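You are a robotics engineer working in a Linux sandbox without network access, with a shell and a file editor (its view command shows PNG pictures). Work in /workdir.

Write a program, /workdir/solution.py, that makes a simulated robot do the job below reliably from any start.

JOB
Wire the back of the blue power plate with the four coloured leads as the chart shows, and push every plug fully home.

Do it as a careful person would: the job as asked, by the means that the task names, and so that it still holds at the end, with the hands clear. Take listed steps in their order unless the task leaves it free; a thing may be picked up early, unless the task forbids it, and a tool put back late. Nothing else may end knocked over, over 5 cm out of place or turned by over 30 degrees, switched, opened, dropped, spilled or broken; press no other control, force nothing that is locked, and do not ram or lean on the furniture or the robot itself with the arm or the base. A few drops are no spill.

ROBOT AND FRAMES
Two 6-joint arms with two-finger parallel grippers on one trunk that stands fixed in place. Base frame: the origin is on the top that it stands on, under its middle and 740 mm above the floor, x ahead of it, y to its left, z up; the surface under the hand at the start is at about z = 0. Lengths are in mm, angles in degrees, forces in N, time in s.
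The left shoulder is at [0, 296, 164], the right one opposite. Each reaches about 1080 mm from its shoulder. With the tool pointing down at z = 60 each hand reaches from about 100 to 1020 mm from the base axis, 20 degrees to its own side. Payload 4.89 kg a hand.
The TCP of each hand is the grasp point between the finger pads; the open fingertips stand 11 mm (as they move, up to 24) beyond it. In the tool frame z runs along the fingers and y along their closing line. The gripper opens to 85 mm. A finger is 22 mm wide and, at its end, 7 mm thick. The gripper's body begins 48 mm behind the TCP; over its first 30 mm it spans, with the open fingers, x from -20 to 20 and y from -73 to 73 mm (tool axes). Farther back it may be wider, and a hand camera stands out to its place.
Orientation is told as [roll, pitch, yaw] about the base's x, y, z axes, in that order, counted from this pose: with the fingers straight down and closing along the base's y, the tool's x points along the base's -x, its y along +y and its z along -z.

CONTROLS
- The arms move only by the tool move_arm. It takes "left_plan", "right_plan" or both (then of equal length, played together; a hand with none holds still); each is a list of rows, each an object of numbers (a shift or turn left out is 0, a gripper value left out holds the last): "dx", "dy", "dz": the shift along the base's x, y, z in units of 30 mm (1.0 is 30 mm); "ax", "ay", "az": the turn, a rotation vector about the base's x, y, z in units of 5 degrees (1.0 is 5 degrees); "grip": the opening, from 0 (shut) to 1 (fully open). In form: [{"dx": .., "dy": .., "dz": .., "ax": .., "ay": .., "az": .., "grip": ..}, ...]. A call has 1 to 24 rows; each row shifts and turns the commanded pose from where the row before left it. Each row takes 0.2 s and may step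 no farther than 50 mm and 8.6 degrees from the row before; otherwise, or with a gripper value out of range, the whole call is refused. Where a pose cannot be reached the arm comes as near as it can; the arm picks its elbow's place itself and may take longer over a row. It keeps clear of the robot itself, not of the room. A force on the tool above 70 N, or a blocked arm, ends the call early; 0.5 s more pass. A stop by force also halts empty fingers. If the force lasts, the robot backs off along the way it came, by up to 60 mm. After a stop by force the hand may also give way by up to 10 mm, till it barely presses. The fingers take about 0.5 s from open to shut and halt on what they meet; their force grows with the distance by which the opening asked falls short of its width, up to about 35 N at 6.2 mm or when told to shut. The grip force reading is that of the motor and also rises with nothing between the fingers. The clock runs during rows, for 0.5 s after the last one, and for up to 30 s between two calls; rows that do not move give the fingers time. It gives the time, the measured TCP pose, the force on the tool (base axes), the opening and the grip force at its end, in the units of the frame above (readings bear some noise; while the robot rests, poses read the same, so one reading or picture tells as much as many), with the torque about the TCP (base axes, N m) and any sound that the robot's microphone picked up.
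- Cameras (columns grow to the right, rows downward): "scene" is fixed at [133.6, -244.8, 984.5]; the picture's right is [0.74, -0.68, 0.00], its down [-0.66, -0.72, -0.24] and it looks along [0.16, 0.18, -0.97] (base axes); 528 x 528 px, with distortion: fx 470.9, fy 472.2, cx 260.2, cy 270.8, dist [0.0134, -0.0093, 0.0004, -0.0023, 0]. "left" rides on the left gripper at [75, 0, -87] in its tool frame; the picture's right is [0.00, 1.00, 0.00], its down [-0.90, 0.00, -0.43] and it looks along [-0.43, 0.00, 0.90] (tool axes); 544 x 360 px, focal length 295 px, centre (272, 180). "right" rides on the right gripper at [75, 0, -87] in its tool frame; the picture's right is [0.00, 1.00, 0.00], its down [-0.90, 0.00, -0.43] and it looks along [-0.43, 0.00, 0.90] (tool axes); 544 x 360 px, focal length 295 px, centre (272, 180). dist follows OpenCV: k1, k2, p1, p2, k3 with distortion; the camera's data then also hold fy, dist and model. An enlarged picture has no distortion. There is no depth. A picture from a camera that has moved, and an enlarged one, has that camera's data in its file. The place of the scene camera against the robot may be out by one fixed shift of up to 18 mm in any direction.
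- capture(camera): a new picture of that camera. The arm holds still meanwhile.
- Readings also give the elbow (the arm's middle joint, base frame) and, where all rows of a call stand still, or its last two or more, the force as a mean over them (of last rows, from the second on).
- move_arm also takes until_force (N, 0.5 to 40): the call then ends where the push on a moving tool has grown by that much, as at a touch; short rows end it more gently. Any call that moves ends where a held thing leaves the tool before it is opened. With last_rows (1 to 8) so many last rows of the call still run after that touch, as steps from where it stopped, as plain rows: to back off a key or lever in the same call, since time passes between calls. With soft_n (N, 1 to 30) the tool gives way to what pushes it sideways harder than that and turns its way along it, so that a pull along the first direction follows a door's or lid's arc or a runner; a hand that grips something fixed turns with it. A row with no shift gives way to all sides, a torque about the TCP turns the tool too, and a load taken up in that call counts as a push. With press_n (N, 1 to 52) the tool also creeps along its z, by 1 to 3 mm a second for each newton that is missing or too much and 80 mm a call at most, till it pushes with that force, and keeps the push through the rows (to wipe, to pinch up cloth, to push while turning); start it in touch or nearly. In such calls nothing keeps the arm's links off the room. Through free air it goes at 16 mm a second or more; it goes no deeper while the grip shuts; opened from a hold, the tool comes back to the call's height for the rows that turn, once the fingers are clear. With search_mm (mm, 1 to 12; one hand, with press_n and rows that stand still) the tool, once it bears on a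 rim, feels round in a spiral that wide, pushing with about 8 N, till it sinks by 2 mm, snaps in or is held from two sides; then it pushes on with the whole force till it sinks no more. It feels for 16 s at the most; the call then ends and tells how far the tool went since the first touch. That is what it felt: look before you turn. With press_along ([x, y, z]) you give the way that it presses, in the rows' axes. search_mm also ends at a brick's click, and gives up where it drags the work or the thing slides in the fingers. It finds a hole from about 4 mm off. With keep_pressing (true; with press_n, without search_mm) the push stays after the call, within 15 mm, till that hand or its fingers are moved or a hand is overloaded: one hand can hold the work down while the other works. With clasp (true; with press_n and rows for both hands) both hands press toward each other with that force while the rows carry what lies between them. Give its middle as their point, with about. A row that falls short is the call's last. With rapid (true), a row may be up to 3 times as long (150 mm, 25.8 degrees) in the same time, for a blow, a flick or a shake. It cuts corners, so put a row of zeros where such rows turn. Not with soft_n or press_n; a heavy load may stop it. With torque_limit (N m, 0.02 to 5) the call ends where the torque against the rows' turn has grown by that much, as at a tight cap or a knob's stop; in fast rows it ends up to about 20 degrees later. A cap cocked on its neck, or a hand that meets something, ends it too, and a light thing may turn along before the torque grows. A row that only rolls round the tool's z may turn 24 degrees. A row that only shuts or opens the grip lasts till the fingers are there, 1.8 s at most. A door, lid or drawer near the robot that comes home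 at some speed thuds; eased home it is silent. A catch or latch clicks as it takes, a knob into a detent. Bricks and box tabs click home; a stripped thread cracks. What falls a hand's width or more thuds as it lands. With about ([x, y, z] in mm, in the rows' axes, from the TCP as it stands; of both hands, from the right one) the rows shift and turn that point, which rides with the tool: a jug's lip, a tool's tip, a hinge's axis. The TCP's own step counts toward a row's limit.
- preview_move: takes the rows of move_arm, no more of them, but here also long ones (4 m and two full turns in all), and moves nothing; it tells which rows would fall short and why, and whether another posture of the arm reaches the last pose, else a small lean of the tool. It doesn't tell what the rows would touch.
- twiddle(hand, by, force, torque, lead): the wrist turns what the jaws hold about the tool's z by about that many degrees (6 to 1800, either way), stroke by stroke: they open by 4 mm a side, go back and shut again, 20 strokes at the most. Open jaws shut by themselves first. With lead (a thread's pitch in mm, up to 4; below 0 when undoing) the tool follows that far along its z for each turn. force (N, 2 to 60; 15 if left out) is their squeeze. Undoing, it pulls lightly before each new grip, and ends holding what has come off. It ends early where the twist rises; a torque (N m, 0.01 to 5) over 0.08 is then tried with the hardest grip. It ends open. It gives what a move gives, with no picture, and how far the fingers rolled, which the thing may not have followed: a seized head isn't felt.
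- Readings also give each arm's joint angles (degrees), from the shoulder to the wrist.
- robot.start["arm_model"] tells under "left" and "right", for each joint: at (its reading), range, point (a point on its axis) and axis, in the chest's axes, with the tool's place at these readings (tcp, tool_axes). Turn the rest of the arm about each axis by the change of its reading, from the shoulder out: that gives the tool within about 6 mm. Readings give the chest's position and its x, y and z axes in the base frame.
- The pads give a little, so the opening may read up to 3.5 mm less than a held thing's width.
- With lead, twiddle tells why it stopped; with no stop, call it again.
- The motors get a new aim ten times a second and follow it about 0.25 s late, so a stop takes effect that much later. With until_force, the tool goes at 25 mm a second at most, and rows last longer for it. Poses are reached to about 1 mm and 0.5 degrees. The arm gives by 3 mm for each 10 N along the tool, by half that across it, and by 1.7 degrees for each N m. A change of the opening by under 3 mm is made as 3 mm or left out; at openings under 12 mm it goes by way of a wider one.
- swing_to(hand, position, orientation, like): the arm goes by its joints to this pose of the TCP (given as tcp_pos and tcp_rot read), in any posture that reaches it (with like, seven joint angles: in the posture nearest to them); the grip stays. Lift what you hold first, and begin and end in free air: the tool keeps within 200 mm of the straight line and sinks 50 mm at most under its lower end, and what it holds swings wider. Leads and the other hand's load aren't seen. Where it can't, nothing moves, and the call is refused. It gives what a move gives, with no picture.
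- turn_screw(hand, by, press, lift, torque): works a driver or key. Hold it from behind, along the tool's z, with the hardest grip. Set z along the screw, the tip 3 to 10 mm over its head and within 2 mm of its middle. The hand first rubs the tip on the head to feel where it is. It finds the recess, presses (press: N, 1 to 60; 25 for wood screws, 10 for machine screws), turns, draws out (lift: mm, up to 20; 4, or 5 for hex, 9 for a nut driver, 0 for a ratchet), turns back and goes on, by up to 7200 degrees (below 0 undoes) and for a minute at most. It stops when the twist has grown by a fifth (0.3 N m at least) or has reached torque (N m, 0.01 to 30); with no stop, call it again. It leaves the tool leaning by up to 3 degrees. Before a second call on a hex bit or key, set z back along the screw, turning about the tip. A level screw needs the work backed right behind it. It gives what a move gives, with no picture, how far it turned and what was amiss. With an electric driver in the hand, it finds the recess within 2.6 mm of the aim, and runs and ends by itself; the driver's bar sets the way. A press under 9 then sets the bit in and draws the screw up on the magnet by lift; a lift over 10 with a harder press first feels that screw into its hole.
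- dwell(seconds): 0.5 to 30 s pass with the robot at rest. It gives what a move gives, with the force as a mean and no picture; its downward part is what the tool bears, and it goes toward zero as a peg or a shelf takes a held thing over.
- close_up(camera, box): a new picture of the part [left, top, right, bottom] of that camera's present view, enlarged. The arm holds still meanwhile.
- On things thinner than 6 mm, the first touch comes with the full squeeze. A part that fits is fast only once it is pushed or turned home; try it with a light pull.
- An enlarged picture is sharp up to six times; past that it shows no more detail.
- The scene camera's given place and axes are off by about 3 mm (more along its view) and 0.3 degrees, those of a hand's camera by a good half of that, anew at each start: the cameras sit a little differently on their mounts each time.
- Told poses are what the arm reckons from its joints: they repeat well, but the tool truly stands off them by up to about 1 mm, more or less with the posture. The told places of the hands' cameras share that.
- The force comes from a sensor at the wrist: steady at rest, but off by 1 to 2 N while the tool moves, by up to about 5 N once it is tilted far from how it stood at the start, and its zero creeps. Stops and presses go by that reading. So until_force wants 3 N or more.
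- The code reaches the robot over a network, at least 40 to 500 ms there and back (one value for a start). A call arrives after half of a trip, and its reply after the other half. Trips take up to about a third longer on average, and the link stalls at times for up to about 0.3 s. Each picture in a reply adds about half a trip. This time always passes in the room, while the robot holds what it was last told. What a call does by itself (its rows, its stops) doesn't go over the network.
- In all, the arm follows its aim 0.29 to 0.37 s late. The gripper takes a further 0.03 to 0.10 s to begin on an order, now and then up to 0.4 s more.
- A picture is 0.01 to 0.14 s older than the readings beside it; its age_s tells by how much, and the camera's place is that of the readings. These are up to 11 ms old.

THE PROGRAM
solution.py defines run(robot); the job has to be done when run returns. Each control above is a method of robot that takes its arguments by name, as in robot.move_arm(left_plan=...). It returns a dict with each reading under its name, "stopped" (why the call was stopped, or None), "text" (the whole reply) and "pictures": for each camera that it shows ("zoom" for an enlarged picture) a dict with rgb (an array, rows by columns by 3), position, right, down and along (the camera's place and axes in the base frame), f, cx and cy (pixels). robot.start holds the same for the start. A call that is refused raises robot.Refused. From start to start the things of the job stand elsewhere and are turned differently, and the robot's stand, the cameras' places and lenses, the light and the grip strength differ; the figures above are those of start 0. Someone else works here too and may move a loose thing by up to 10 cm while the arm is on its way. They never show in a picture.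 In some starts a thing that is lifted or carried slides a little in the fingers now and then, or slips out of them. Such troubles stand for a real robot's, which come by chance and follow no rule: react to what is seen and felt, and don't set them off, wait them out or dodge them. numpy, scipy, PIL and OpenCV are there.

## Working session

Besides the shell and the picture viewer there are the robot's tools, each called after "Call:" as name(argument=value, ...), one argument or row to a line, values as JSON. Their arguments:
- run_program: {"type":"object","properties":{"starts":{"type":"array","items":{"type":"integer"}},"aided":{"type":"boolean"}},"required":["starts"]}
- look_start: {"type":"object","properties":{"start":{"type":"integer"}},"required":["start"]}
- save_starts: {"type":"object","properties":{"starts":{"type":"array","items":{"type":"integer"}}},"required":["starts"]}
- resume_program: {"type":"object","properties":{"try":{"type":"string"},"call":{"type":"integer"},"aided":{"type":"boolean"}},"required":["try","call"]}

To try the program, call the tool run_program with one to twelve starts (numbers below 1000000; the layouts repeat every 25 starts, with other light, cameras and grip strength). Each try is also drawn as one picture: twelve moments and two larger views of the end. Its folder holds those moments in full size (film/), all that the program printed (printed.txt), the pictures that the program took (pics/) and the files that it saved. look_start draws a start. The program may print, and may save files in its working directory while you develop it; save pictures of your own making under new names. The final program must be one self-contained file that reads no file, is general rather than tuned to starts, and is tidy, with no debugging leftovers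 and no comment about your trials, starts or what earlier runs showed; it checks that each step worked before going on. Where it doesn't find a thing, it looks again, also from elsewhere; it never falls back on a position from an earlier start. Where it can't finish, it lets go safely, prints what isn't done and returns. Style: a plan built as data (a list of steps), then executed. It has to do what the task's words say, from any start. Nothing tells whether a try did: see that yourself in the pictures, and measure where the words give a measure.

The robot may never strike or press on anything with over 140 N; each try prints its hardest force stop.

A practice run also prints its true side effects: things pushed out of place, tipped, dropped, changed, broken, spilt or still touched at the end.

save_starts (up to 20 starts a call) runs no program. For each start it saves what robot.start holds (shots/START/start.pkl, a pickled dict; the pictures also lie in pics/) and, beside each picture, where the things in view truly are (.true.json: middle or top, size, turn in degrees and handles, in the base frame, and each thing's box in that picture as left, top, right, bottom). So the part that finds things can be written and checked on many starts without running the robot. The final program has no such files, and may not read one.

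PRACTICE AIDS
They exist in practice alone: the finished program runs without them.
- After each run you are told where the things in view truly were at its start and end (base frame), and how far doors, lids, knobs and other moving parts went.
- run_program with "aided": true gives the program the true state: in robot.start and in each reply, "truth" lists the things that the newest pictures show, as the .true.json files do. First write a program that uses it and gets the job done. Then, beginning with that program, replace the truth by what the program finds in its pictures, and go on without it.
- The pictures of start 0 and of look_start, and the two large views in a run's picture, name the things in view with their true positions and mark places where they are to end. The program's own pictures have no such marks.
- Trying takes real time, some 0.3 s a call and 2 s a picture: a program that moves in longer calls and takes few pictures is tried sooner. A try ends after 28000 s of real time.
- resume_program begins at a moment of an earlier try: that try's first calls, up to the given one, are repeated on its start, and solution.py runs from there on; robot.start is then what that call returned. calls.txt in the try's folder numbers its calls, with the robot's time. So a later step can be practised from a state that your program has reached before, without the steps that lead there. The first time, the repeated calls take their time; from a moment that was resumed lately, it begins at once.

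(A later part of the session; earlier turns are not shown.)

View /workdir/v/a.png

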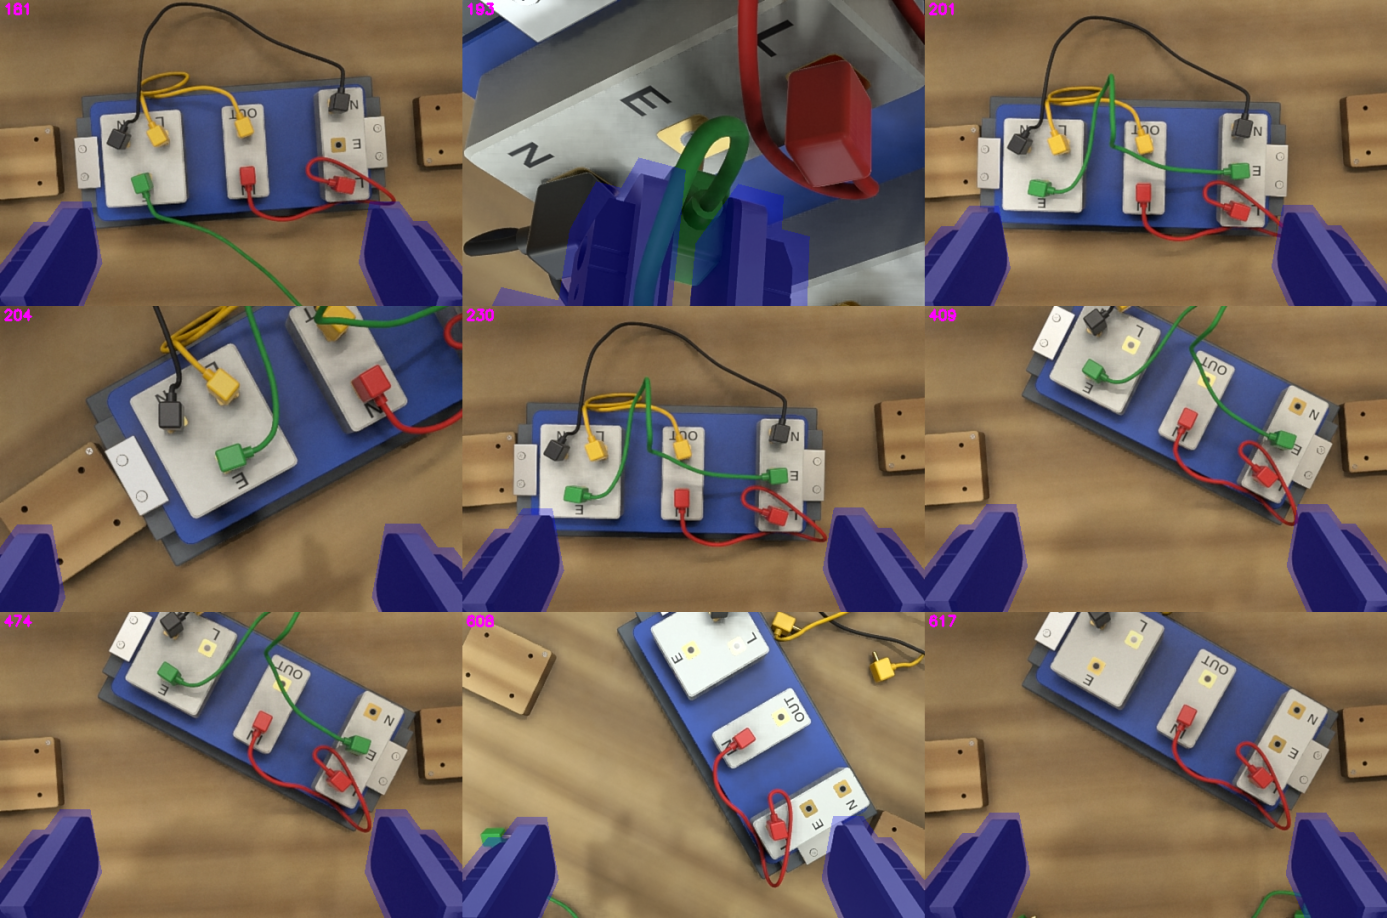

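```bash
cd /workdir/dev; wc -l m*.py; cat m90_job.py
```

```text
   166 m1_geom.py
    66 m2_arm.py
   103 m3_view.py
   194 m4_plug.py
   379 m5_hand.py
    82 m6_plate.py
   249 m7_survey.py
   108 m80_rig.py
   200 m81_plan.py
   197 m85_bench.py
   311 m87_choose.py
   449 m90_job.py
    13 mv.py
  2517 total


# ---------------------------------------------------------------- the job

Step = namedtuple("Step", "title action arguments tries vital", defaults=((), 2, False))


class Job(Planner):
    """The steps that change the bench. A step raises Setback if it did not work."""

    def __init__(self, robot):
        super().__init__(robot)
        self.latched = set()        # terminals whose plugs have been pushed all the way
        self.confirmed = {}         # terminals found to be right since a lead was last handled: the pops heard till then

    def find_pinch(self, colour):
        """Look closely at a lead and choose where to take hold of it. Failing a plug, any of its cord will do.

        Returns the plug, the pinch and what is to follow: a delivery, a meeting, or None if the lead is only to be moved.
        """
        plugs = self.loose_plugs(colour)
        choice = self.choose_grip(plugs) or self.choose_pinch(plugs)
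        if choice is not None:
            return choice
        for place in itertools.islice(self.handy_places(colour), 3):
            views = self.rig.look_around(self.hands, place, 240, 160)
            if len(views) > 1:
                self.note_cords(views, place, 80)
                for pinch in sorted(self.pinches_of(colour, self.stretches_near(colour, place)), key=lambda pinch: pinch.price):
                    if self.plan_laying(pinch.hand, pinch.tcp, colour, self.leash(colour, pinch.tcp, None)):
                        return None, pinch, None
        raise Setback("the fingers cannot get at the lead")

    def take(self, pinch, plug):
        """Close the fingers on a cord, after a last look at its plug from close by."""
        _, hand, tcp, opening = pinch
        self.attempts.append(pinch)
        self.confirmed.clear()
        self.mind_plugs(but=plug and plug.position)
        if not (self.rig.travel(hand, tcp @ pose(-STANDOFF * UP), opening) and hand.can_reach([tcp])):
            raise Setback("the hand cannot get to the lead")
        if plug is not None:
            view = hand.picture(plug.position, 75)
            seen = track_plug([view], plug.colour, plug.frame, (0.5, 150.0))
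            shift, ray = seen.position - plug.position, unit(plug.position - view.camera[:3, 3])
            trace_plug("before grip", seen, [view], self.plate, plug.frame)  #D
            if seen.score < 0.5 * plug.score or np.linalg.norm(shift) > 4:
                raise Setback("the plug is not where it was")
            tcp = shifted(tcp, (shift - ray * shift[2] / ray[2]) * 0.7)
        hand.follow([tcp @ pose(-14 * UP)], 0.4)
        hand.creep(tcp, 7)
        hand.grip(0)
        note("pinched", hand.tcp[:3, 3] - tcp[:3, 3], hand.opening)  #D
        if not hand.holding:
            self.let_go(hand)
            raise Setback("the fingers did not close on the cord")

    def carry(self, hand, colour, path):
        """Move what a hand holds of a lead along a path. If the lead is caught, the hand goes back."""
        start = hand.aim
        if not self.rig.make_room(hand):
            raise Setback("the other hand is in the way")
        spots, self.cords[colour], self.spots[colour] = self.spots[colour], NO_POINTS, []
        self.mind_plugs()
        arrived = hand.follow(path, 0.7, until_force=9)
        if not hand.holding:
            raise Setback("the lead slipped out of the fingers")
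        if not arrived:
            steps = [start] + subdivide([start] + path, 15, 5)
            here = np.argmin([distance(apply(step, 100 * BALL), apply(hand.aim, 100 * BALL)) for step in steps])
            hand.follow([raised(step, 45) for step in steps[here::-1]], 0.7, until_force=20)
            self.spots[colour] = spots
            self.caught.add(colour)
            if self.anchor(colour) is None:
                self.work_free(hand, colour)
            raise Setback("the lead is caught")

    def work_free(self, hand, colour):
        """Tug gently from side to side at a loose lead that is caught at the plate, till it follows both ways."""
        u, v, _ = apply(inverse(self.plate), hand.aim[:3, 3])
        side = np.copysign(1, v)
        snag, followed = apply(self.plate, (np.clip(u, -80, 80), 52 * side, 20)), 0
        for slant in TUG_SLANTS:
            goal = self.plan_tug(hand, colour, snag, turn(slant * UP) @ self.plate[:3, 1] * side)
            if goal is not None and hand.holding and followed < 2:
                followed = followed + 1 if hand.follow([raised(hand.aim, 120), goal], 0.7, until_force=11) else 0
                note("tug", slant, followed, apply(inverse(self.plate), hand.aim[:3, 3]).round(), apply(inverse(self.plate), goal[:3, 3]).round())  #D
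                slack = shifted(hand.aim, 25 * unit(snag - hand.aim[:3, 3]))
                if not followed and self.room.passable(hand, [hand.aim, slack], PLUG_WIDTH):
                    hand.follow([slack], 0.5)

    def way_back(self, hand):
        """The pose to which a hand can draw back along its fingers."""
        ways = [hand.aim @ pose(-back * UP) for back in (2 * STANDOFF, STANDOFF, 25)]
        return next((way for way in ways if self.room.passable(hand, [ways[-1], way], RELEASE_OPENING, 0)), ways[-1])

    def let_go(self, hand, opening=RELEASE_OPENING):
        hand.grip(max(opening, hand.opening + 5))
        hand.follow([self.way_back(hand)], 0.4)

    def lay_down(self, hand, colour, leash):
        """Put whatever a hand holds of a lead on the bench, or as low as it gets, and let go."""
        self.rig.make_room(hand)
        with self.room.standing(hand.partner, hand.partner.aim, hand.partner.opening):
            path = hand.holding and (self.plan_laying(hand, hand.aim, colour, leash)
                                     or carry_path(self.room, hand, hand.aim, upright(hand.aim), PLUG_WIDTH))
            if path:
                with contextlib.suppress(Setback):
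                    self.carry(hand, colour, path)
            lower = [shifted(hand.aim, -drop * UP) for drop in range(0, 200, 5)]
            clear = list(itertools.takewhile(lambda tcp: self.room.strain(hand, shifted(tcp, -12 * UP), RELEASE_OPENING) < np.inf, lower))
            if hand.holding and len(clear) > 2:
                hand.follow(clear[-1:], 0.5, until_force=5)
            self.laid.append(hand.aim[:3, 3])
            note("laid", hand.name, apply(inverse(self.plate), hand.aim[:3, 3]).round(), hand.opening)  #D
            self.let_go(hand, next((wide for wide in (44, 34) if self.room.strain(hand, hand.aim, wide) < np.inf), RELEASE_OPENING))

    def see_held(self, giver, colour, expected):
        """The pose of the plug that a giver holds out."""
        point = expected[:3, 3]

        def blocked(ray):
            return 7 * ramp(gap_to_hand(giver.aim, CORD_WIDTH, point + np.outer(np.arange(-160, 160, 4), ray)), 9, -4)

        views = [self.rig.picture(giver, point, 80)] if apply(inverse(giver.aim), point)[0] > 0 else []
        if views and held_by_pin(inverse(giver.aim) @ expected) and abs(giver.opening - CORD_WIDTH) < 0.5:
            plug = track_plug(views, colour, expected, (0.5, 100.0))
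            trace_plug("by pin", plug, views, self.plate, expected, expected)  #D
            if plug.score > 0.6 and distance(plug.position, point) < 3 and np.linalg.norm(turn_between(expected, plug.frame)) < 10:
                return expected
        views = self.rig.look_around([giver.partner], point, 230, 110, views, blocked)
        if len(views) < 2:
            raise Setback("the plug that is held out cannot be viewed")
        plug = track_plug(views, colour, expected)
        if plug.score < 0.72:
            plug = max(filter(None, [plug, fit_plug(views, colour, point, views)]), key=lambda fit: fit.score)
        trace_plug("held", plug, views, self.plate, expected, expected)  #D
        if plug.score < 0.5:
            raise Setback("the plug that is held out is not in sight")
        return plug.frame

    def receive(self, taker, colour, frame, spin, missed):
        """Close a taker's fingers on the plug that its partner holds out. Returns the delivery, or None.

        missed collects the slants at which a grip has failed; these are tried last.
        """
        giver, room = taker.partner, self.room
        for grip in sorted(fitting_grips(inverse(giver.tcp) @ frame), key=lambda grip: slant_of(grip) in missed):
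            tcp = frame @ grip.tool
            far = tcp @ pose(-2 * STANDOFF * UP)
            if room.strain(taker, tcp, GRIP_OPENING, 0) == np.inf or not room.passable(taker, [tcp, far], GRIP_OPENING, 0):
                continue
            with room.standing(giver, room.rests[giver], OPEN):
                delivery = self.plan_delivery(taker, tcp, grip, colour, spin)
            with room.standing(taker, tcp, PLUG_WIDTH):
                drawn_back = self.way_back(giver)
                way_out = delivery and next(room.routes(giver, drawn_back, room.rests[giver], OPEN), None)
            if way_out and self.rig.travel(taker, far, GRIP_OPENING) and taker.can_reach([tcp]):
                arrived = taker.follow([tcp @ pose(-25 * UP)], 0.5) and taker.creep(tcp, 6)
                if arrived and abs(taker.grip(0) - PLUG_WIDTH) < 1.3:
                    note("received", round(bearing(grip.tool[:, 2])), taker.opening)  #D
                    self.rig.trails[giver].append([drawn_back] + way_out)
                    return delivery
                note("MISSED", arrived, taker.opening)  #D
                self.let_go(taker)
                missed.add(slant_of(grip))
                break
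        return None

    def hand_over(self, giver, colour, meeting):
        """Pass the plug by which a giver has pinched the cord to its partner. Returns the delivery."""
        missed = set()
        for _ in range(3):
            self.carry(giver, colour, meeting.path)
            with self.room.standing(giver, giver.aim, CORD_WIDTH):
                frame = self.see_held(giver, colour, meeting.frame)
                spin = meeting.spin + wrap(spin_in_hand(giver.aim, frame) - spin_in_hand(giver.aim, meeting.frame))
                delivery = self.receive(giver.partner, colour, frame, spin, missed)
            if delivery:
                with self.room.standing(giver.partner, giver.partner.aim, PLUG_WIDTH):
                    self.let_go(giver)
                return delivery
            meeting = self.plan_meeting(giver, giver.aim, inverse(giver.aim) @ frame, colour, spin)
            if meeting is None:
                break
        raise Setback("the plug cannot be handed over")

    def true_grip(self, hand, grip, colour):
        """The grip as a picture of the held plug shows it."""
        expected = hand.tcp @ inverse(grip.tool)
        view = hand.picture(expected[:3, 3], 60)
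        plug = track_plug([view], colour, expected, (0.5, 5000.0))
        trace_plug("in hand", plug, [view], self.plate, expected, hand.tcp)  #D
        return grip._replace(tool=inverse(plug.frame) @ hand.tcp) if plug.score > 0.45 else grip

    def cord_in_way(self, hand, grip, seat):
        """The cord under the plug that a hand holds just over its seat: (colour, shift from the hole); or None."""
        hole = apply(seat, (BODY[0] - 3, 0, 0))

        def blocked(ray):
            return 9 * ramp(gap_to_hand(hand.aim, PLUG_WIDTH, hole - np.outer(np.arange(30, 200, 4), ray)), 12, -2)

        views = [self.rig.picture(hand, hole, 60)]
        with self.room.standing(hand, hand.aim, PLUG_WIDTH):
            views = self.rig.look_around([hand.partner], hole, 260, 60, views, blocked)
        if not self.rig.make_room(hand):
            raise Setback("the other hand is in the way")
        score, colour, shift = cord_under(views, seat, hand.tcp @ inverse(grip.tool))
        trace_under(views, seat, hand.tcp @ inverse(grip.tool), (score, colour, shift))  #D
        return (colour, shift * (1, 1, 0)) if score > 0.2 else None

    def sweep(self, hand, cord, sense):
        """With the pin of a held plug, brush a cord at this shift from the hole outward (sense 1) or across the hole (-1)."""
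        here = hand.aim
        for length, slant in sorted(itertools.product((50, 35, 25, 16), range(-60, 61, 20)), key=lambda way: abs(way[1]) / 3 - way[0]):
            way = sense * heading(bearing(cord) + slant)
            start = cord - 8 * way
            path = [shifted(here, step) for step in (12 * UP, start + 12 * UP, start, start + length * way, 0 * UP)]
            if self.room.passable(hand, path, PLUG_WIDTH):
                note("sweep", length, slant, sense)  #D
                if not hand.follow([step for step in path for _ in range(2)], 0.15, until_force=7):
                    hand.follow([shifted(hand.aim, 12 * UP), shifted(here, 12 * UP)], 0.3)
                return

    def unwind(self, hand, grip, terminal, seat, cord):
        """Lift a held plug off its own cord, turn its boot to that side and come in again. Returns the seat for that turn."""
        sense = np.copysign(1, np.cross(seat[:3, 1], cord)[2])
        for angle in (90, 60, 30, -45, 0):
            turned = turned_about(seat, seat[:3, 3], turn(sense * angle * UP))
            end, out = shifted(turned @ grip.tool, HOVER * UP), 35 * turned[:3, 1]
            path = [shifted(hand.aim, 55 * UP), shifted(end, out + 40 * UP), shifted(end, out), end]
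            aimed_well = angle == 0 or crowding(terminal, bearing((inverse(self.plate) @ turned)[:, 1]), self.seated) < 2.5
            if (aimed_well and self.room.passable(hand, [hand.aim] + path, PLUG_WIDTH)
                    and self.room.strain(hand, turned @ grip.tool, RELEASE_OPENING) < np.inf):
                note("unwind", sense * angle)  #D
                if not hand.follow(path, 0.5, until_force=9):
                    raise Setback("the lead is caught")
                return turned
        return seat

    def line_up(self, hand, grip, colour, terminal, seat):
        """Bring a held plug's pin just over its terminal, with no cord under the plug. Returns the seat and the tool's pose there."""
        for remedy in REMEDIES + [None]:
            seen = self.true_grip(hand, grip, colour)
            if self.room.strain(hand, shifted(seat @ seen.tool, 4 * UP), PLUG_WIDTH) == np.inf:
                seen = grip
            tcp = seat @ seen.tool
            if hand.aim[2, 3] > tcp[2, 3] + SKIM + 6:
                hand.follow([shifted(tcp, HOVER * UP)], 0.4)
            hand.creep(shifted(tcp, SKIM * UP), 5)
            obstacle = self.cord_in_way(hand, seen, seat)
            if obstacle is None or remedy is None:
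                break
            if remedy == "unwind" and obstacle[0] == colour:
                seat = self.unwind(hand, seen, terminal, seat, obstacle[1])
            else:
                self.sweep(hand, obstacle[1], -1 if remedy == "sweep across" else 1)
        return seat, tcp

    def insert(self, hand, grip, colour, terminal, seat):
        """Feel a held plug into a terminal and push till it holds there. Returns the plug's pose."""
        for reach in (5, 9):
            seat, tcp = self.line_up(hand, grip, colour, terminal, seat)
            felt = hand.press(20, search_mm=reach)
            if "sank" in felt and "snap" not in felt:
                hand.press(28)
            proud = hand.tcp[2, 3] - tcp[2, 3]
            note("inserted", hand.tcp[:3, 3] - tcp[:3, 3], "snap" in felt, "sank" in felt or None)  #D
            if "snap" in felt or ("sank" in felt and -7 < proud < 7.5):
                return seat
            hand.follow([shifted(hand.aim, (HOVER - proud) * UP)], 0.3)
            hand.aim = hand.tcp
        raise Setback("the plug does not go in")

    def push_on(self, terminal):
        """Push on the back of a plug with shut fingers. Returns how proud it stood at the first touch and under the push."""
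        seat = self.seated[terminal]
        top, cords = seat[:3, 3] + (BODY[0] + finger_reach(0)) * UP, self.cords_of(WIRING, self.seated.values())

        def surcharge(hand, tcp):
            price = self.room.strain(hand, shifted(tcp, 2.5 * UP), 0)
            if price == np.inf or next(self.room.exits(hand, shifted(tcp, 30 * UP), 0), None) is None:
                return np.inf
            return price + abs(hand.arm.joints(tcp)[5] - hand.joints[5]) / 100

        poses = [(price, pose(top, turn(yaw * UP) @ TOOL_DOWN) @ pose(shift)) for yaw in range(0, 360, 30) for price, shift in PUSH_SHIFTS]
        options = [(price + 2 * cord_price(tcp, 0, cords) + 3 * self.rig.resting(hand), hand, tcp) for price, tcp in poses for hand in self.hands]
        for _, hand, tcp in itertools.islice(by_price(options, surcharge, 0.5), 8):
            if self.rig.travel(hand, shifted(tcp, 30 * UP), 0):
                heights = [-np.inf] * 2
                if not hand.creep(shifted(tcp, -4 * UP), 5):
                    heights[0] = hand.tcp[2, 3] - tcp[2, 3]
                    on_cord = terminal in self.latched and 1.3 < heights[0] < 3.2
                    if not on_cord:
                        hand.press(46)
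                    heights[1] = hand.tcp[2, 3] - tcp[2, 3]
                hand.send([{"dz": 1}] * 2 + [{"dz": 0}])
                hand.aim = hand.tcp
                note("pressed", terminal, *heights)  #D
                return heights
        raise Setback("no hand can get to the terminal")

    def press_home(self, terminal):
        """Push a plug home. Returns whether it felt firm and at the right height."""
        self.mind_plugs()
        touched, pushed = self.push_on(terminal)
        if pushed < -3:
            del self.seated[terminal]
            raise Setback("the plug is not in its terminal")
        if pushed < 1.0:
            self.latched.add(terminal)
        return pushed < 1.0 and touched - pushed < 0.9

    def unplug(self, terminal):
        """Draw a plug just out of its terminal, swivelled a little if need be. Returns the delivery that puts it back."""
        frame, cords = self.seated[terminal], self.cords_of(WIRING, self.seated.values())
        self.mind_plugs(but=frame[:3, 3])

        def surcharge(hand, grip, seat):
            tcp = seat @ grip.tool
            return (max(self.room.strain(hand, place, RELEASE_OPENING) for place in (shifted(tcp, -2 * UP), tcp @ pose(-STANDOFF * UP)))
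                    + cord_price(tcp, RELEASE_OPENING, cords))

        options = [(grip.price + abs(swivel) / 8, hand, grip, frame @ pose(axes=turn([swivel, 0, 0])))
                   for hand, grip, swivel in itertools.product(self.hands, GRIPS, (0, -12, 12, -22, 22))]
        for _, hand, grip, seat in itertools.islice(by_price(options, surcharge), 6):
            tcp = seat @ grip.tool
            if self.rig.travel(hand, tcp @ pose(-STANDOFF * UP), RELEASE_OPENING):
                if hand.creep(shifted(tcp, 2 * UP), 8) and abs(hand.grip(0) - PLUG_WIDTH) < 1.3:
                    del self.seated[terminal]
                    self.confirmed.clear()
                    hand.follow([shifted(tcp, SKIM * UP)], 0.03)
                    return Delivery(hand, grip, terminal, seat, [])
                self.let_go(hand)
        raise Setback("a plug that is not home cannot be drawn out")

    def straighten(self, colour, delivery):
        """Lift a plug from over its seat till the cord is just taut, which takes out a kink. Returns the delivery from there."""
        (hand, grip, _, seat, _), anchor = delivery, self.anchor(colour)
        if anchor is not None:
            slack, taut = (pose(anchor[:3, 3] + (lead_length(colour) + extra) * unit(2 * UP - seat[:3, 1]), seat[:3, :3]) @ grip.tool
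                           for extra in (-35, 25))
            way = [shifted(hand.aim, 50 * UP), slack]
            way_back = self.plan_delivery(hand, slack, grip, colour, self.spin_at_rest(colour, seat))
            if way_back and self.room.passable(hand, [hand.aim, *way, taut], PLUG_WIDTH):
                if hand.follow(way, 0.7, until_force=5):
                    hand.follow([taut], 0.025, until_force=3.5)
                    note("straightened", distance((hand.aim @ inverse(grip.tool))[:3, 3], anchor[:3, 3]) - lead_length(colour))  #D
                    hand.follow([slack], 0.5)
                    return way_back
                note("straightening stopped")  #D
                return delivery._replace(path=[way[0], shifted(seat @ grip.tool, HOVER * UP)])
        return delivery

    def seat_plug(self, colour, delivery):
        """Bring the plug that a hand holds into its terminal, let go and push it home."""
        hand, grip, terminal, seat, path = delivery
        try:
            if path:
                self.carry(hand, colour, path)
            self.seated[terminal] = self.insert(hand, grip, colour, terminal, seat)
        except Setback:
            self.lay_down(hand, colour, np.inf if self.anchor(colour) is None else lead_length(colour) - 55)
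            raise
        self.let_go(hand)
        self.latched.discard(terminal)
        self.press_home(terminal)

    def plug_in(self, colour):
        """Take up a loose plug of a lead and put it home in its terminal."""
        plug, pinch, sequel = self.find_pinch(colour)
        trace_choice((plug, pinch, sequel), self.plate)  #D
        self.take(pinch, plug)
        try:
            if sequel is None:
                raise Setback("the lead could only be laid in a handier place")
            if isinstance(sequel, Delivery) and abs(pinch.hand.opening - PLUG_WIDTH) > 1.3:
                raise Setback("the plug does not sit squarely in the fingers")
            delivery = self.hand_over(pinch.hand, colour, sequel) if isinstance(sequel, Meeting) else sequel
        except Setback:
            self.lay_down(pinch.hand, colour, self.leash(colour, pinch.tcp, plug))
            raise
        note("deliver", delivery.terminal, round(bearing((inverse(self.plate) @ delivery.seat)[:, 1])))  #D
        self.attempts, self.laid = [], []
        self.seat_plug(colour, delivery)

    def connect(self, colour, count):
        """See to it that this many plugs of a lead are in their terminals."""
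        for _ in range(len(self.free_terminals(colour)) + count - 2):
            self.survey()
            self.inspect_plate()
            other = self.lead_in_way(colour)
            self.plug_in(other or colour)
            if other:
                raise Setback(f"the {other} lead lay on the terminal")

    def confirm(self, colour, terminal):
        """Make sure by feel, or else by sight, that a plug is home. One that stands proud is drawn out and put in again."""
        if terminal not in self.seated:
            self.connect(colour, 2)
        pops = sum(hand.pops for hand in self.hands)
        if not (self.confirmed.get(terminal) == pops or self.press_home(terminal) or self.looks_home(colour, terminal)):
            self.seat_plug(colour, self.straighten(colour, self.unplug(terminal)))
            raise Setback("the plug stood proud")
        self.confirmed[terminal] = pops

    def finish(self):
        self.mind_plugs()
        if not all([self.rig.make_room(hand) for hand in self.hands]):
            raise Setback("a hand is not clear")

    def plan(self):
        """The steps of the job. The wiring comes round again for any plug that was missed or has come out."""
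        prepare = ([Step("raise the arms", self.rig.clear_start), Step("find the plate", self.locate_plate, vital=True)]
                   + [Step(f"calibrate the {hand.name} hand", self.calibrate_hand, (hand,), 3, True) for hand in self.hands]
                   + [Step("map the bench", self.map_bench, vital=True)])
        wire = []
        for colour, terminals in WIRING.items():
            wire += [Step(f"connect plug {count} of the {colour} lead", self.connect, (colour, count), 5) for count in (1, 2)]
            wire += [Step(f"push home the plug of {name}", self.confirm, (colour, name), 3) for name in terminals]
        check = [Step("look the plate over", self.inspect_plate)]
        return prepare + wire + 3 * (check + wire)


def attempt(step):
    """Try a step as often as it allows. Returns why it did not work, or None."""
    for _ in range(step.tries):
        trace_step(step)  #D
        try:
            return step.action(*step.arguments)
        except Setback as setback:
            note("SETBACK", setback)  #D
            print(f"Setback in the step '{step.title}': {setback}.")
            reason = setback
    return reason


def run(robot):
    job, outcomes = Job(robot), {}
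    _state["job"] = job  #D
    for step in job.plan():
        if skip_step(job, step): continue  #D
        outcomes[step.title] = attempt(step)
        if step.vital and outcomes[step.title]:
            outcomes["wire the plate"] = "it could not be begun"
            break
    outcomes["draw the hands clear"] = attempt(Step("draw the hands clear", job.finish))
    undone = [f"Not done: {title} ({reason})." for title, reason in outcomes.items() if reason]
    print("\n".join(undone) or "All steps are done.")
```

```bash
cd /workdir/dev; cat m85_bench.py
```

```text
# ---------------------------------------------------------------- knowing the bench

# The wiring chart: each lead with its two terminals.
WIRING = {"yellow": ("switch OUT", "socket L"), "black": ("inlet N", "socket N"),
          "red": ("inlet L", "switch IN"), "green": ("inlet E", "socket E")}
SLACK = 150.0               # how much longer a lead is than the way between its terminals
HANGING = 110.0             # how high the low end of a lead is carried


def lead_length(colour):
    return distance(*(TERMINALS[name] for name in WIRING[colour])) + SLACK


class Bench:
    """What is known of the bench, and the looks that find it out."""

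    def __init__(self, robot):
        self.rig = Rig(robot)
        self.room, self.hands = self.rig.room, self.rig.hands
        self.plate = self.chart = None
        self.fixtures = []          # boxes around the plate and the wooden blocks
        self.seated = {}            # terminal: the pose of the plug in it
        self.spots = {}             # colour: places that may hold a loose plug, the likeliest first
        self.mistaken = []          # (colour, place) where a closer look showed no plug
        self.cords = dict.fromkeys(WIRING, NO_POINTS)

    def free_terminals(self, colour):
        return [name for name in WIRING[colour] if name not in self.seated]

    def anchor(self, colour):
        """The pose of a lead's plug that is in a terminal, or None."""
        return next((self.seated[name] for name in WIRING[colour] if name in self.seated), None)

    def locate_plate(self):
        shot = self.rig.robot.start["pictures"]["scene"]
        guess = blue_middle(View(shot["rgb"], camera_of(shot), shot["f"], (shot["cx"], shot["cy"])))
        for point in ([] if guess is None else [guess]) + [np.array([350, y, SOCKET_TOP]) for y in (0, -300, 300, -600)]:
            view = self.rig.look(self.hands, point, 420, lambda ray, yaw: angle_between(ray, -UP) / 10 + abs(yaw) / 60)
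            self.plate = None if view is None else find_plate(view, point)
            if self.plate is not None:
                self.room.ground = unseen_height(apply(inverse(self.plate), self.room.cells)[..., 1])
                right = self.hands[1]
                self.room.set_rest(right, np.clip(bearing(self.plate[:3, 3] - right.arm.base) - 130, -150, -80))
                return
        raise Setback("the plate is not in sight")

    def calibrate_hand(self, hand):
        views = []

        def cost(ray, yaw):
            return abs(angle_between(ray, -UP) - (28 if views else 0)) / 12 + sum(
                max(0, 90 - abs(wrap(yaw - bearing(view.camera[:, 1])))) / 20
                + max(0, 30 - angle_between(ray, view.camera[:3, 2])) / 10 for view in views)

        for _ in range(4):
            views += filter(None, [self.rig.look([hand], apply(self.plate, SOCKET_TOP * UP), 260, cost, 230)])
        hand.trim, plate = calibrate(views, self.plate)
        hand.cast = bench_cast(views, plate)
        if hand is self.hands[1]:
            hand.offset = pose(apply(self.plate, SOCKET_TOP * UP) - apply(plate, SOCKET_TOP * UP))
            hand.aim = hand.offset @ hand.aim
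        else:
            self.plate = plate
        note("hand", hand.name, "plate", plate[:3, 3], bearing(plate[:, 0]), "offset", hand.offset[:3, 3], "cast", hand.cast)  #D

    def overview(self):
        def cost(ray, yaw):
            return angle_between(ray, -UP) / 8 + abs(wrap(2 * (yaw - bearing(self.plate[:, 1])))) / 80

        points = [apply(self.plate, (u, v, 0)) for u, v in ((230, 90), (230, -80), (0, -80), (-230, -80), (-230, 90), (0, 90))]
        views = list(filter(None, [self.rig.look(self.hands, point, 420, cost) for point in points]))
        if len(views) < 3:
            raise Setback("the bench cannot be viewed")
        return views

    def map_bench(self):
        views = self.overview()
        self.chart = find_chart(views, self.plate)
        self.fixtures = [(self.plate, *box) for box in PLATE_BOXES] + [(find_block(views, self.plate, end), *BLOCK) for end in (-1, 1)]
        self.room.set_bench(bench_heights(self.room.cells, views, self.plate, self.chart), self.fixtures)
        dump("bench", (self.plate, self.chart, self.room.bench.astype(np.float16)))  #D

    def mind_plugs(self, but=None):
        """Keep the hands clear of all plugs but the one at this place."""
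        boxes = [(frame, *box) for frame in self.seated.values() for box in PLUG_BOXES]
        boxes += [(pose(spot), (-10, -10, 0), (10, 10, 6))
                  for colour, spots in self.spots.items() for spot in spots[:len(self.free_terminals(colour))]]
        self.room.set_things([box for box in boxes if but is None or distance(box[0][:3, 3], but) > 12])

    def doubt(self, colour, spot):
        """How unlikely it is that a patch of this colour at this place is a plug."""
        reach = distance(spot, self.plate[:3, 3])
        return (0.3 * sum(name == colour and distance(spot, place) < 15 for name, place in self.mistaken)
                + 0.4 * (self.room.height(spot, self.room.bench) > (spot[2] + 4 if reach < 280 else 20))
                + 0.5 * ramp(reach, 340, 500) + 0.2 * ramp(spot[2] - self.room.height(spot, self.room.bench), 20, 50))

    def survey(self):
        views = self.overview()
        self.note_cords(views, self.plate[:3, 3], np.inf)
        for colour, terminals in WIRING.items():
            anchors = [self.seated[name][:3, 3] for name in terminals if name in self.seated]
            spots = [(share - self.doubt(colour, spot), spot)
                     for spot, share in plug_spots(without_lookalikes(views, colour, self.plate, self.chart), colour)
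                     if all(distance(spot, frame[:3, 3]) > 16 for frame in self.seated.values())
                     and all(distance(spot, anchor) < lead_length(colour) + 30 for anchor in anchors)]
            spots.sort(key=lambda option: -option[0])
            self.spots[colour] = [spot for share, spot in spots if share > 0.25 and len(anchors) < 2]
            note("spots", colour, [(*np.round(apply(inverse(self.plate), p)).astype(int).tolist(), round(float(s), 2)) for s, p in spots if s > 0.2][:6])  #D
        self.mind_plugs()

    def note_cords(self, views, point, radius):
        """Bring the known cord points up to date around a point."""
        for colour, known in self.cords.items():
            seen = cord_points(without_lookalikes(views, colour, self.plate, self.chart), colour, self.plate)
            stale = (np.linalg.norm((known - point)[:, :2], axis=1) < radius) | (cdist(known, seen).min(axis=1, initial=99) < 4)
            self.cords[colour] = np.vstack([known[~stale], seen])

    def cords_of(self, colours, clear_of=()):
        """The known points on these leads, but for those on the plugs with these poses."""
        points = np.vstack([self.cords[colour] for colour in colours])
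        for frame in clear_of:
            local = apply(inverse(frame), points)
            points = points[np.any(np.abs(local - (0, 2.5, 0)) > BODY + (2, 4.5, 1), axis=1) & (gap_to_segment(local, 0 * PIN_TIP, PIN_TIP) > 2.5)]
        return points

    def other_cords(self, colour):
        return self.cords_of([other for other in WIRING if other != colour], self.seated.values())

    def look_for_plug(self, colour, spot, width):
        """The best fit of a loose plug in new pictures of this width around a place, or None; and the pictures."""
        views = self.rig.look_around(self.hands, spot, 240, width)
        plain = without_lookalikes(views, colour, self.plate, self.chart)
        for view, frame in itertools.product(plain, self.seated.values()):
            view.hide(apply(frame, box_corners(*PLUG_BOXES[0])))
        plug = fit_plug(views, colour, spot, plain) if len(views) > 1 else None
        trace_plug("examine", plug, views, self.plate)  #D
        loose = plug and all(distance(plug.position, frame[:3, 3]) > 11 for frame in self.seated.values())
        return plug if loose else None, views

    def examine(self, colour, spot):
        """The plug at about this place, from a close look and if in doubt a closer one; None if there is none."""
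        plug, views = self.look_for_plug(colour, spot, 160)
        if len(views) > 1:
            self.note_cords(views, spot, 80)
        if plug and 0.42 < plug.score < 0.65:
            plug = max(filter(None, [plug, self.look_for_plug(colour, plug.position, 75)[0]]), key=lambda fit: fit.score)
        if plug and plug.score > 0.7:
            self.room.set_bench(self.room.without_patch(plug.position), self.fixtures)
            self.mind_plugs()
        return plug if plug and plug.score > 0.55 else None

    def loose_plugs(self, colour):
        """The loose plugs of a lead that are in sight."""
        plugs, count = [], len(self.free_terminals(colour))
        for spot in self.spots[colour][:count + 2]:
            if len(plugs) < count and all(distance(spot, plug.position) > 14 for plug in plugs):
                plug = self.examine(colour, spot)
                if plug is None:
                    self.mistaken.append((colour, spot))
                elif all(distance(plug.position, other.position) > 8 for other in plugs):
                    plugs.append(plug)
        self.spots[colour] = [plug.position for plug in plugs]
        return plugs

    def inspect_plate(self):
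        """See where the cords run over the plate, and forget those plugs that have left their terminals."""
        middle = apply(self.plate, SOCKET_TOP * UP)
        views = self.rig.look_around(self.hands, middle, 320, 250)
        if len(views) < 2:
            raise Setback("the plate cannot be viewed")
        self.note_cords(views, middle, 135)
        self.forget_bare(views)

    def forget_bare(self, views):
        for name in list(self.seated):
            if any(terminal_pixel(view, self.plate, TERMINALS[name], 2) is not None for view in views):
                note("LOST", name)  #D
                del self.seated[name]

    def looks_home(self, colour, terminal):
        """Whether a plug that felt springy is seen down on its terminal and upright; more strictly so if no cord lies over it."""
        middle = self.seated[terminal][:3, 3]
        views = self.rig.look_around(self.hands, middle, 240, 80)
        self.forget_bare(views)
        if len(views) < 2 or terminal not in self.seated:
            raise Setback("the plug is not to be seen in its terminal")
        plug = max((track_plug(views, colour, seat_frame(self.plate, terminal, angle), (0.03, 30.0)) for angle in range(0, 360, 30)),
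                   key=lambda fit: fit.score)
        trace_plug("seated", plug, views, self.plate, self.seated[terminal])  #D
        if plug.score > 0.5:
            self.seated[terminal] = seat_frame(self.plate, terminal, bearing((inverse(self.plate) @ plug.frame)[:, 1]))
        self.note_cords(views, middle, 40)
        x, y, z = (self.cords_of(WIRING) - middle).T
        rise, tilt = (0.8, 4.5) if np.any((np.hypot(x, y) < 10) & (z > BODY[0] + 0.5)) else (0.2, 1.7)
        return plug.position[2] < middle[2] + rise and (plug.score < 0.5 or angle_between(plug.frame[:3, 0], -UP) < tilt)
```

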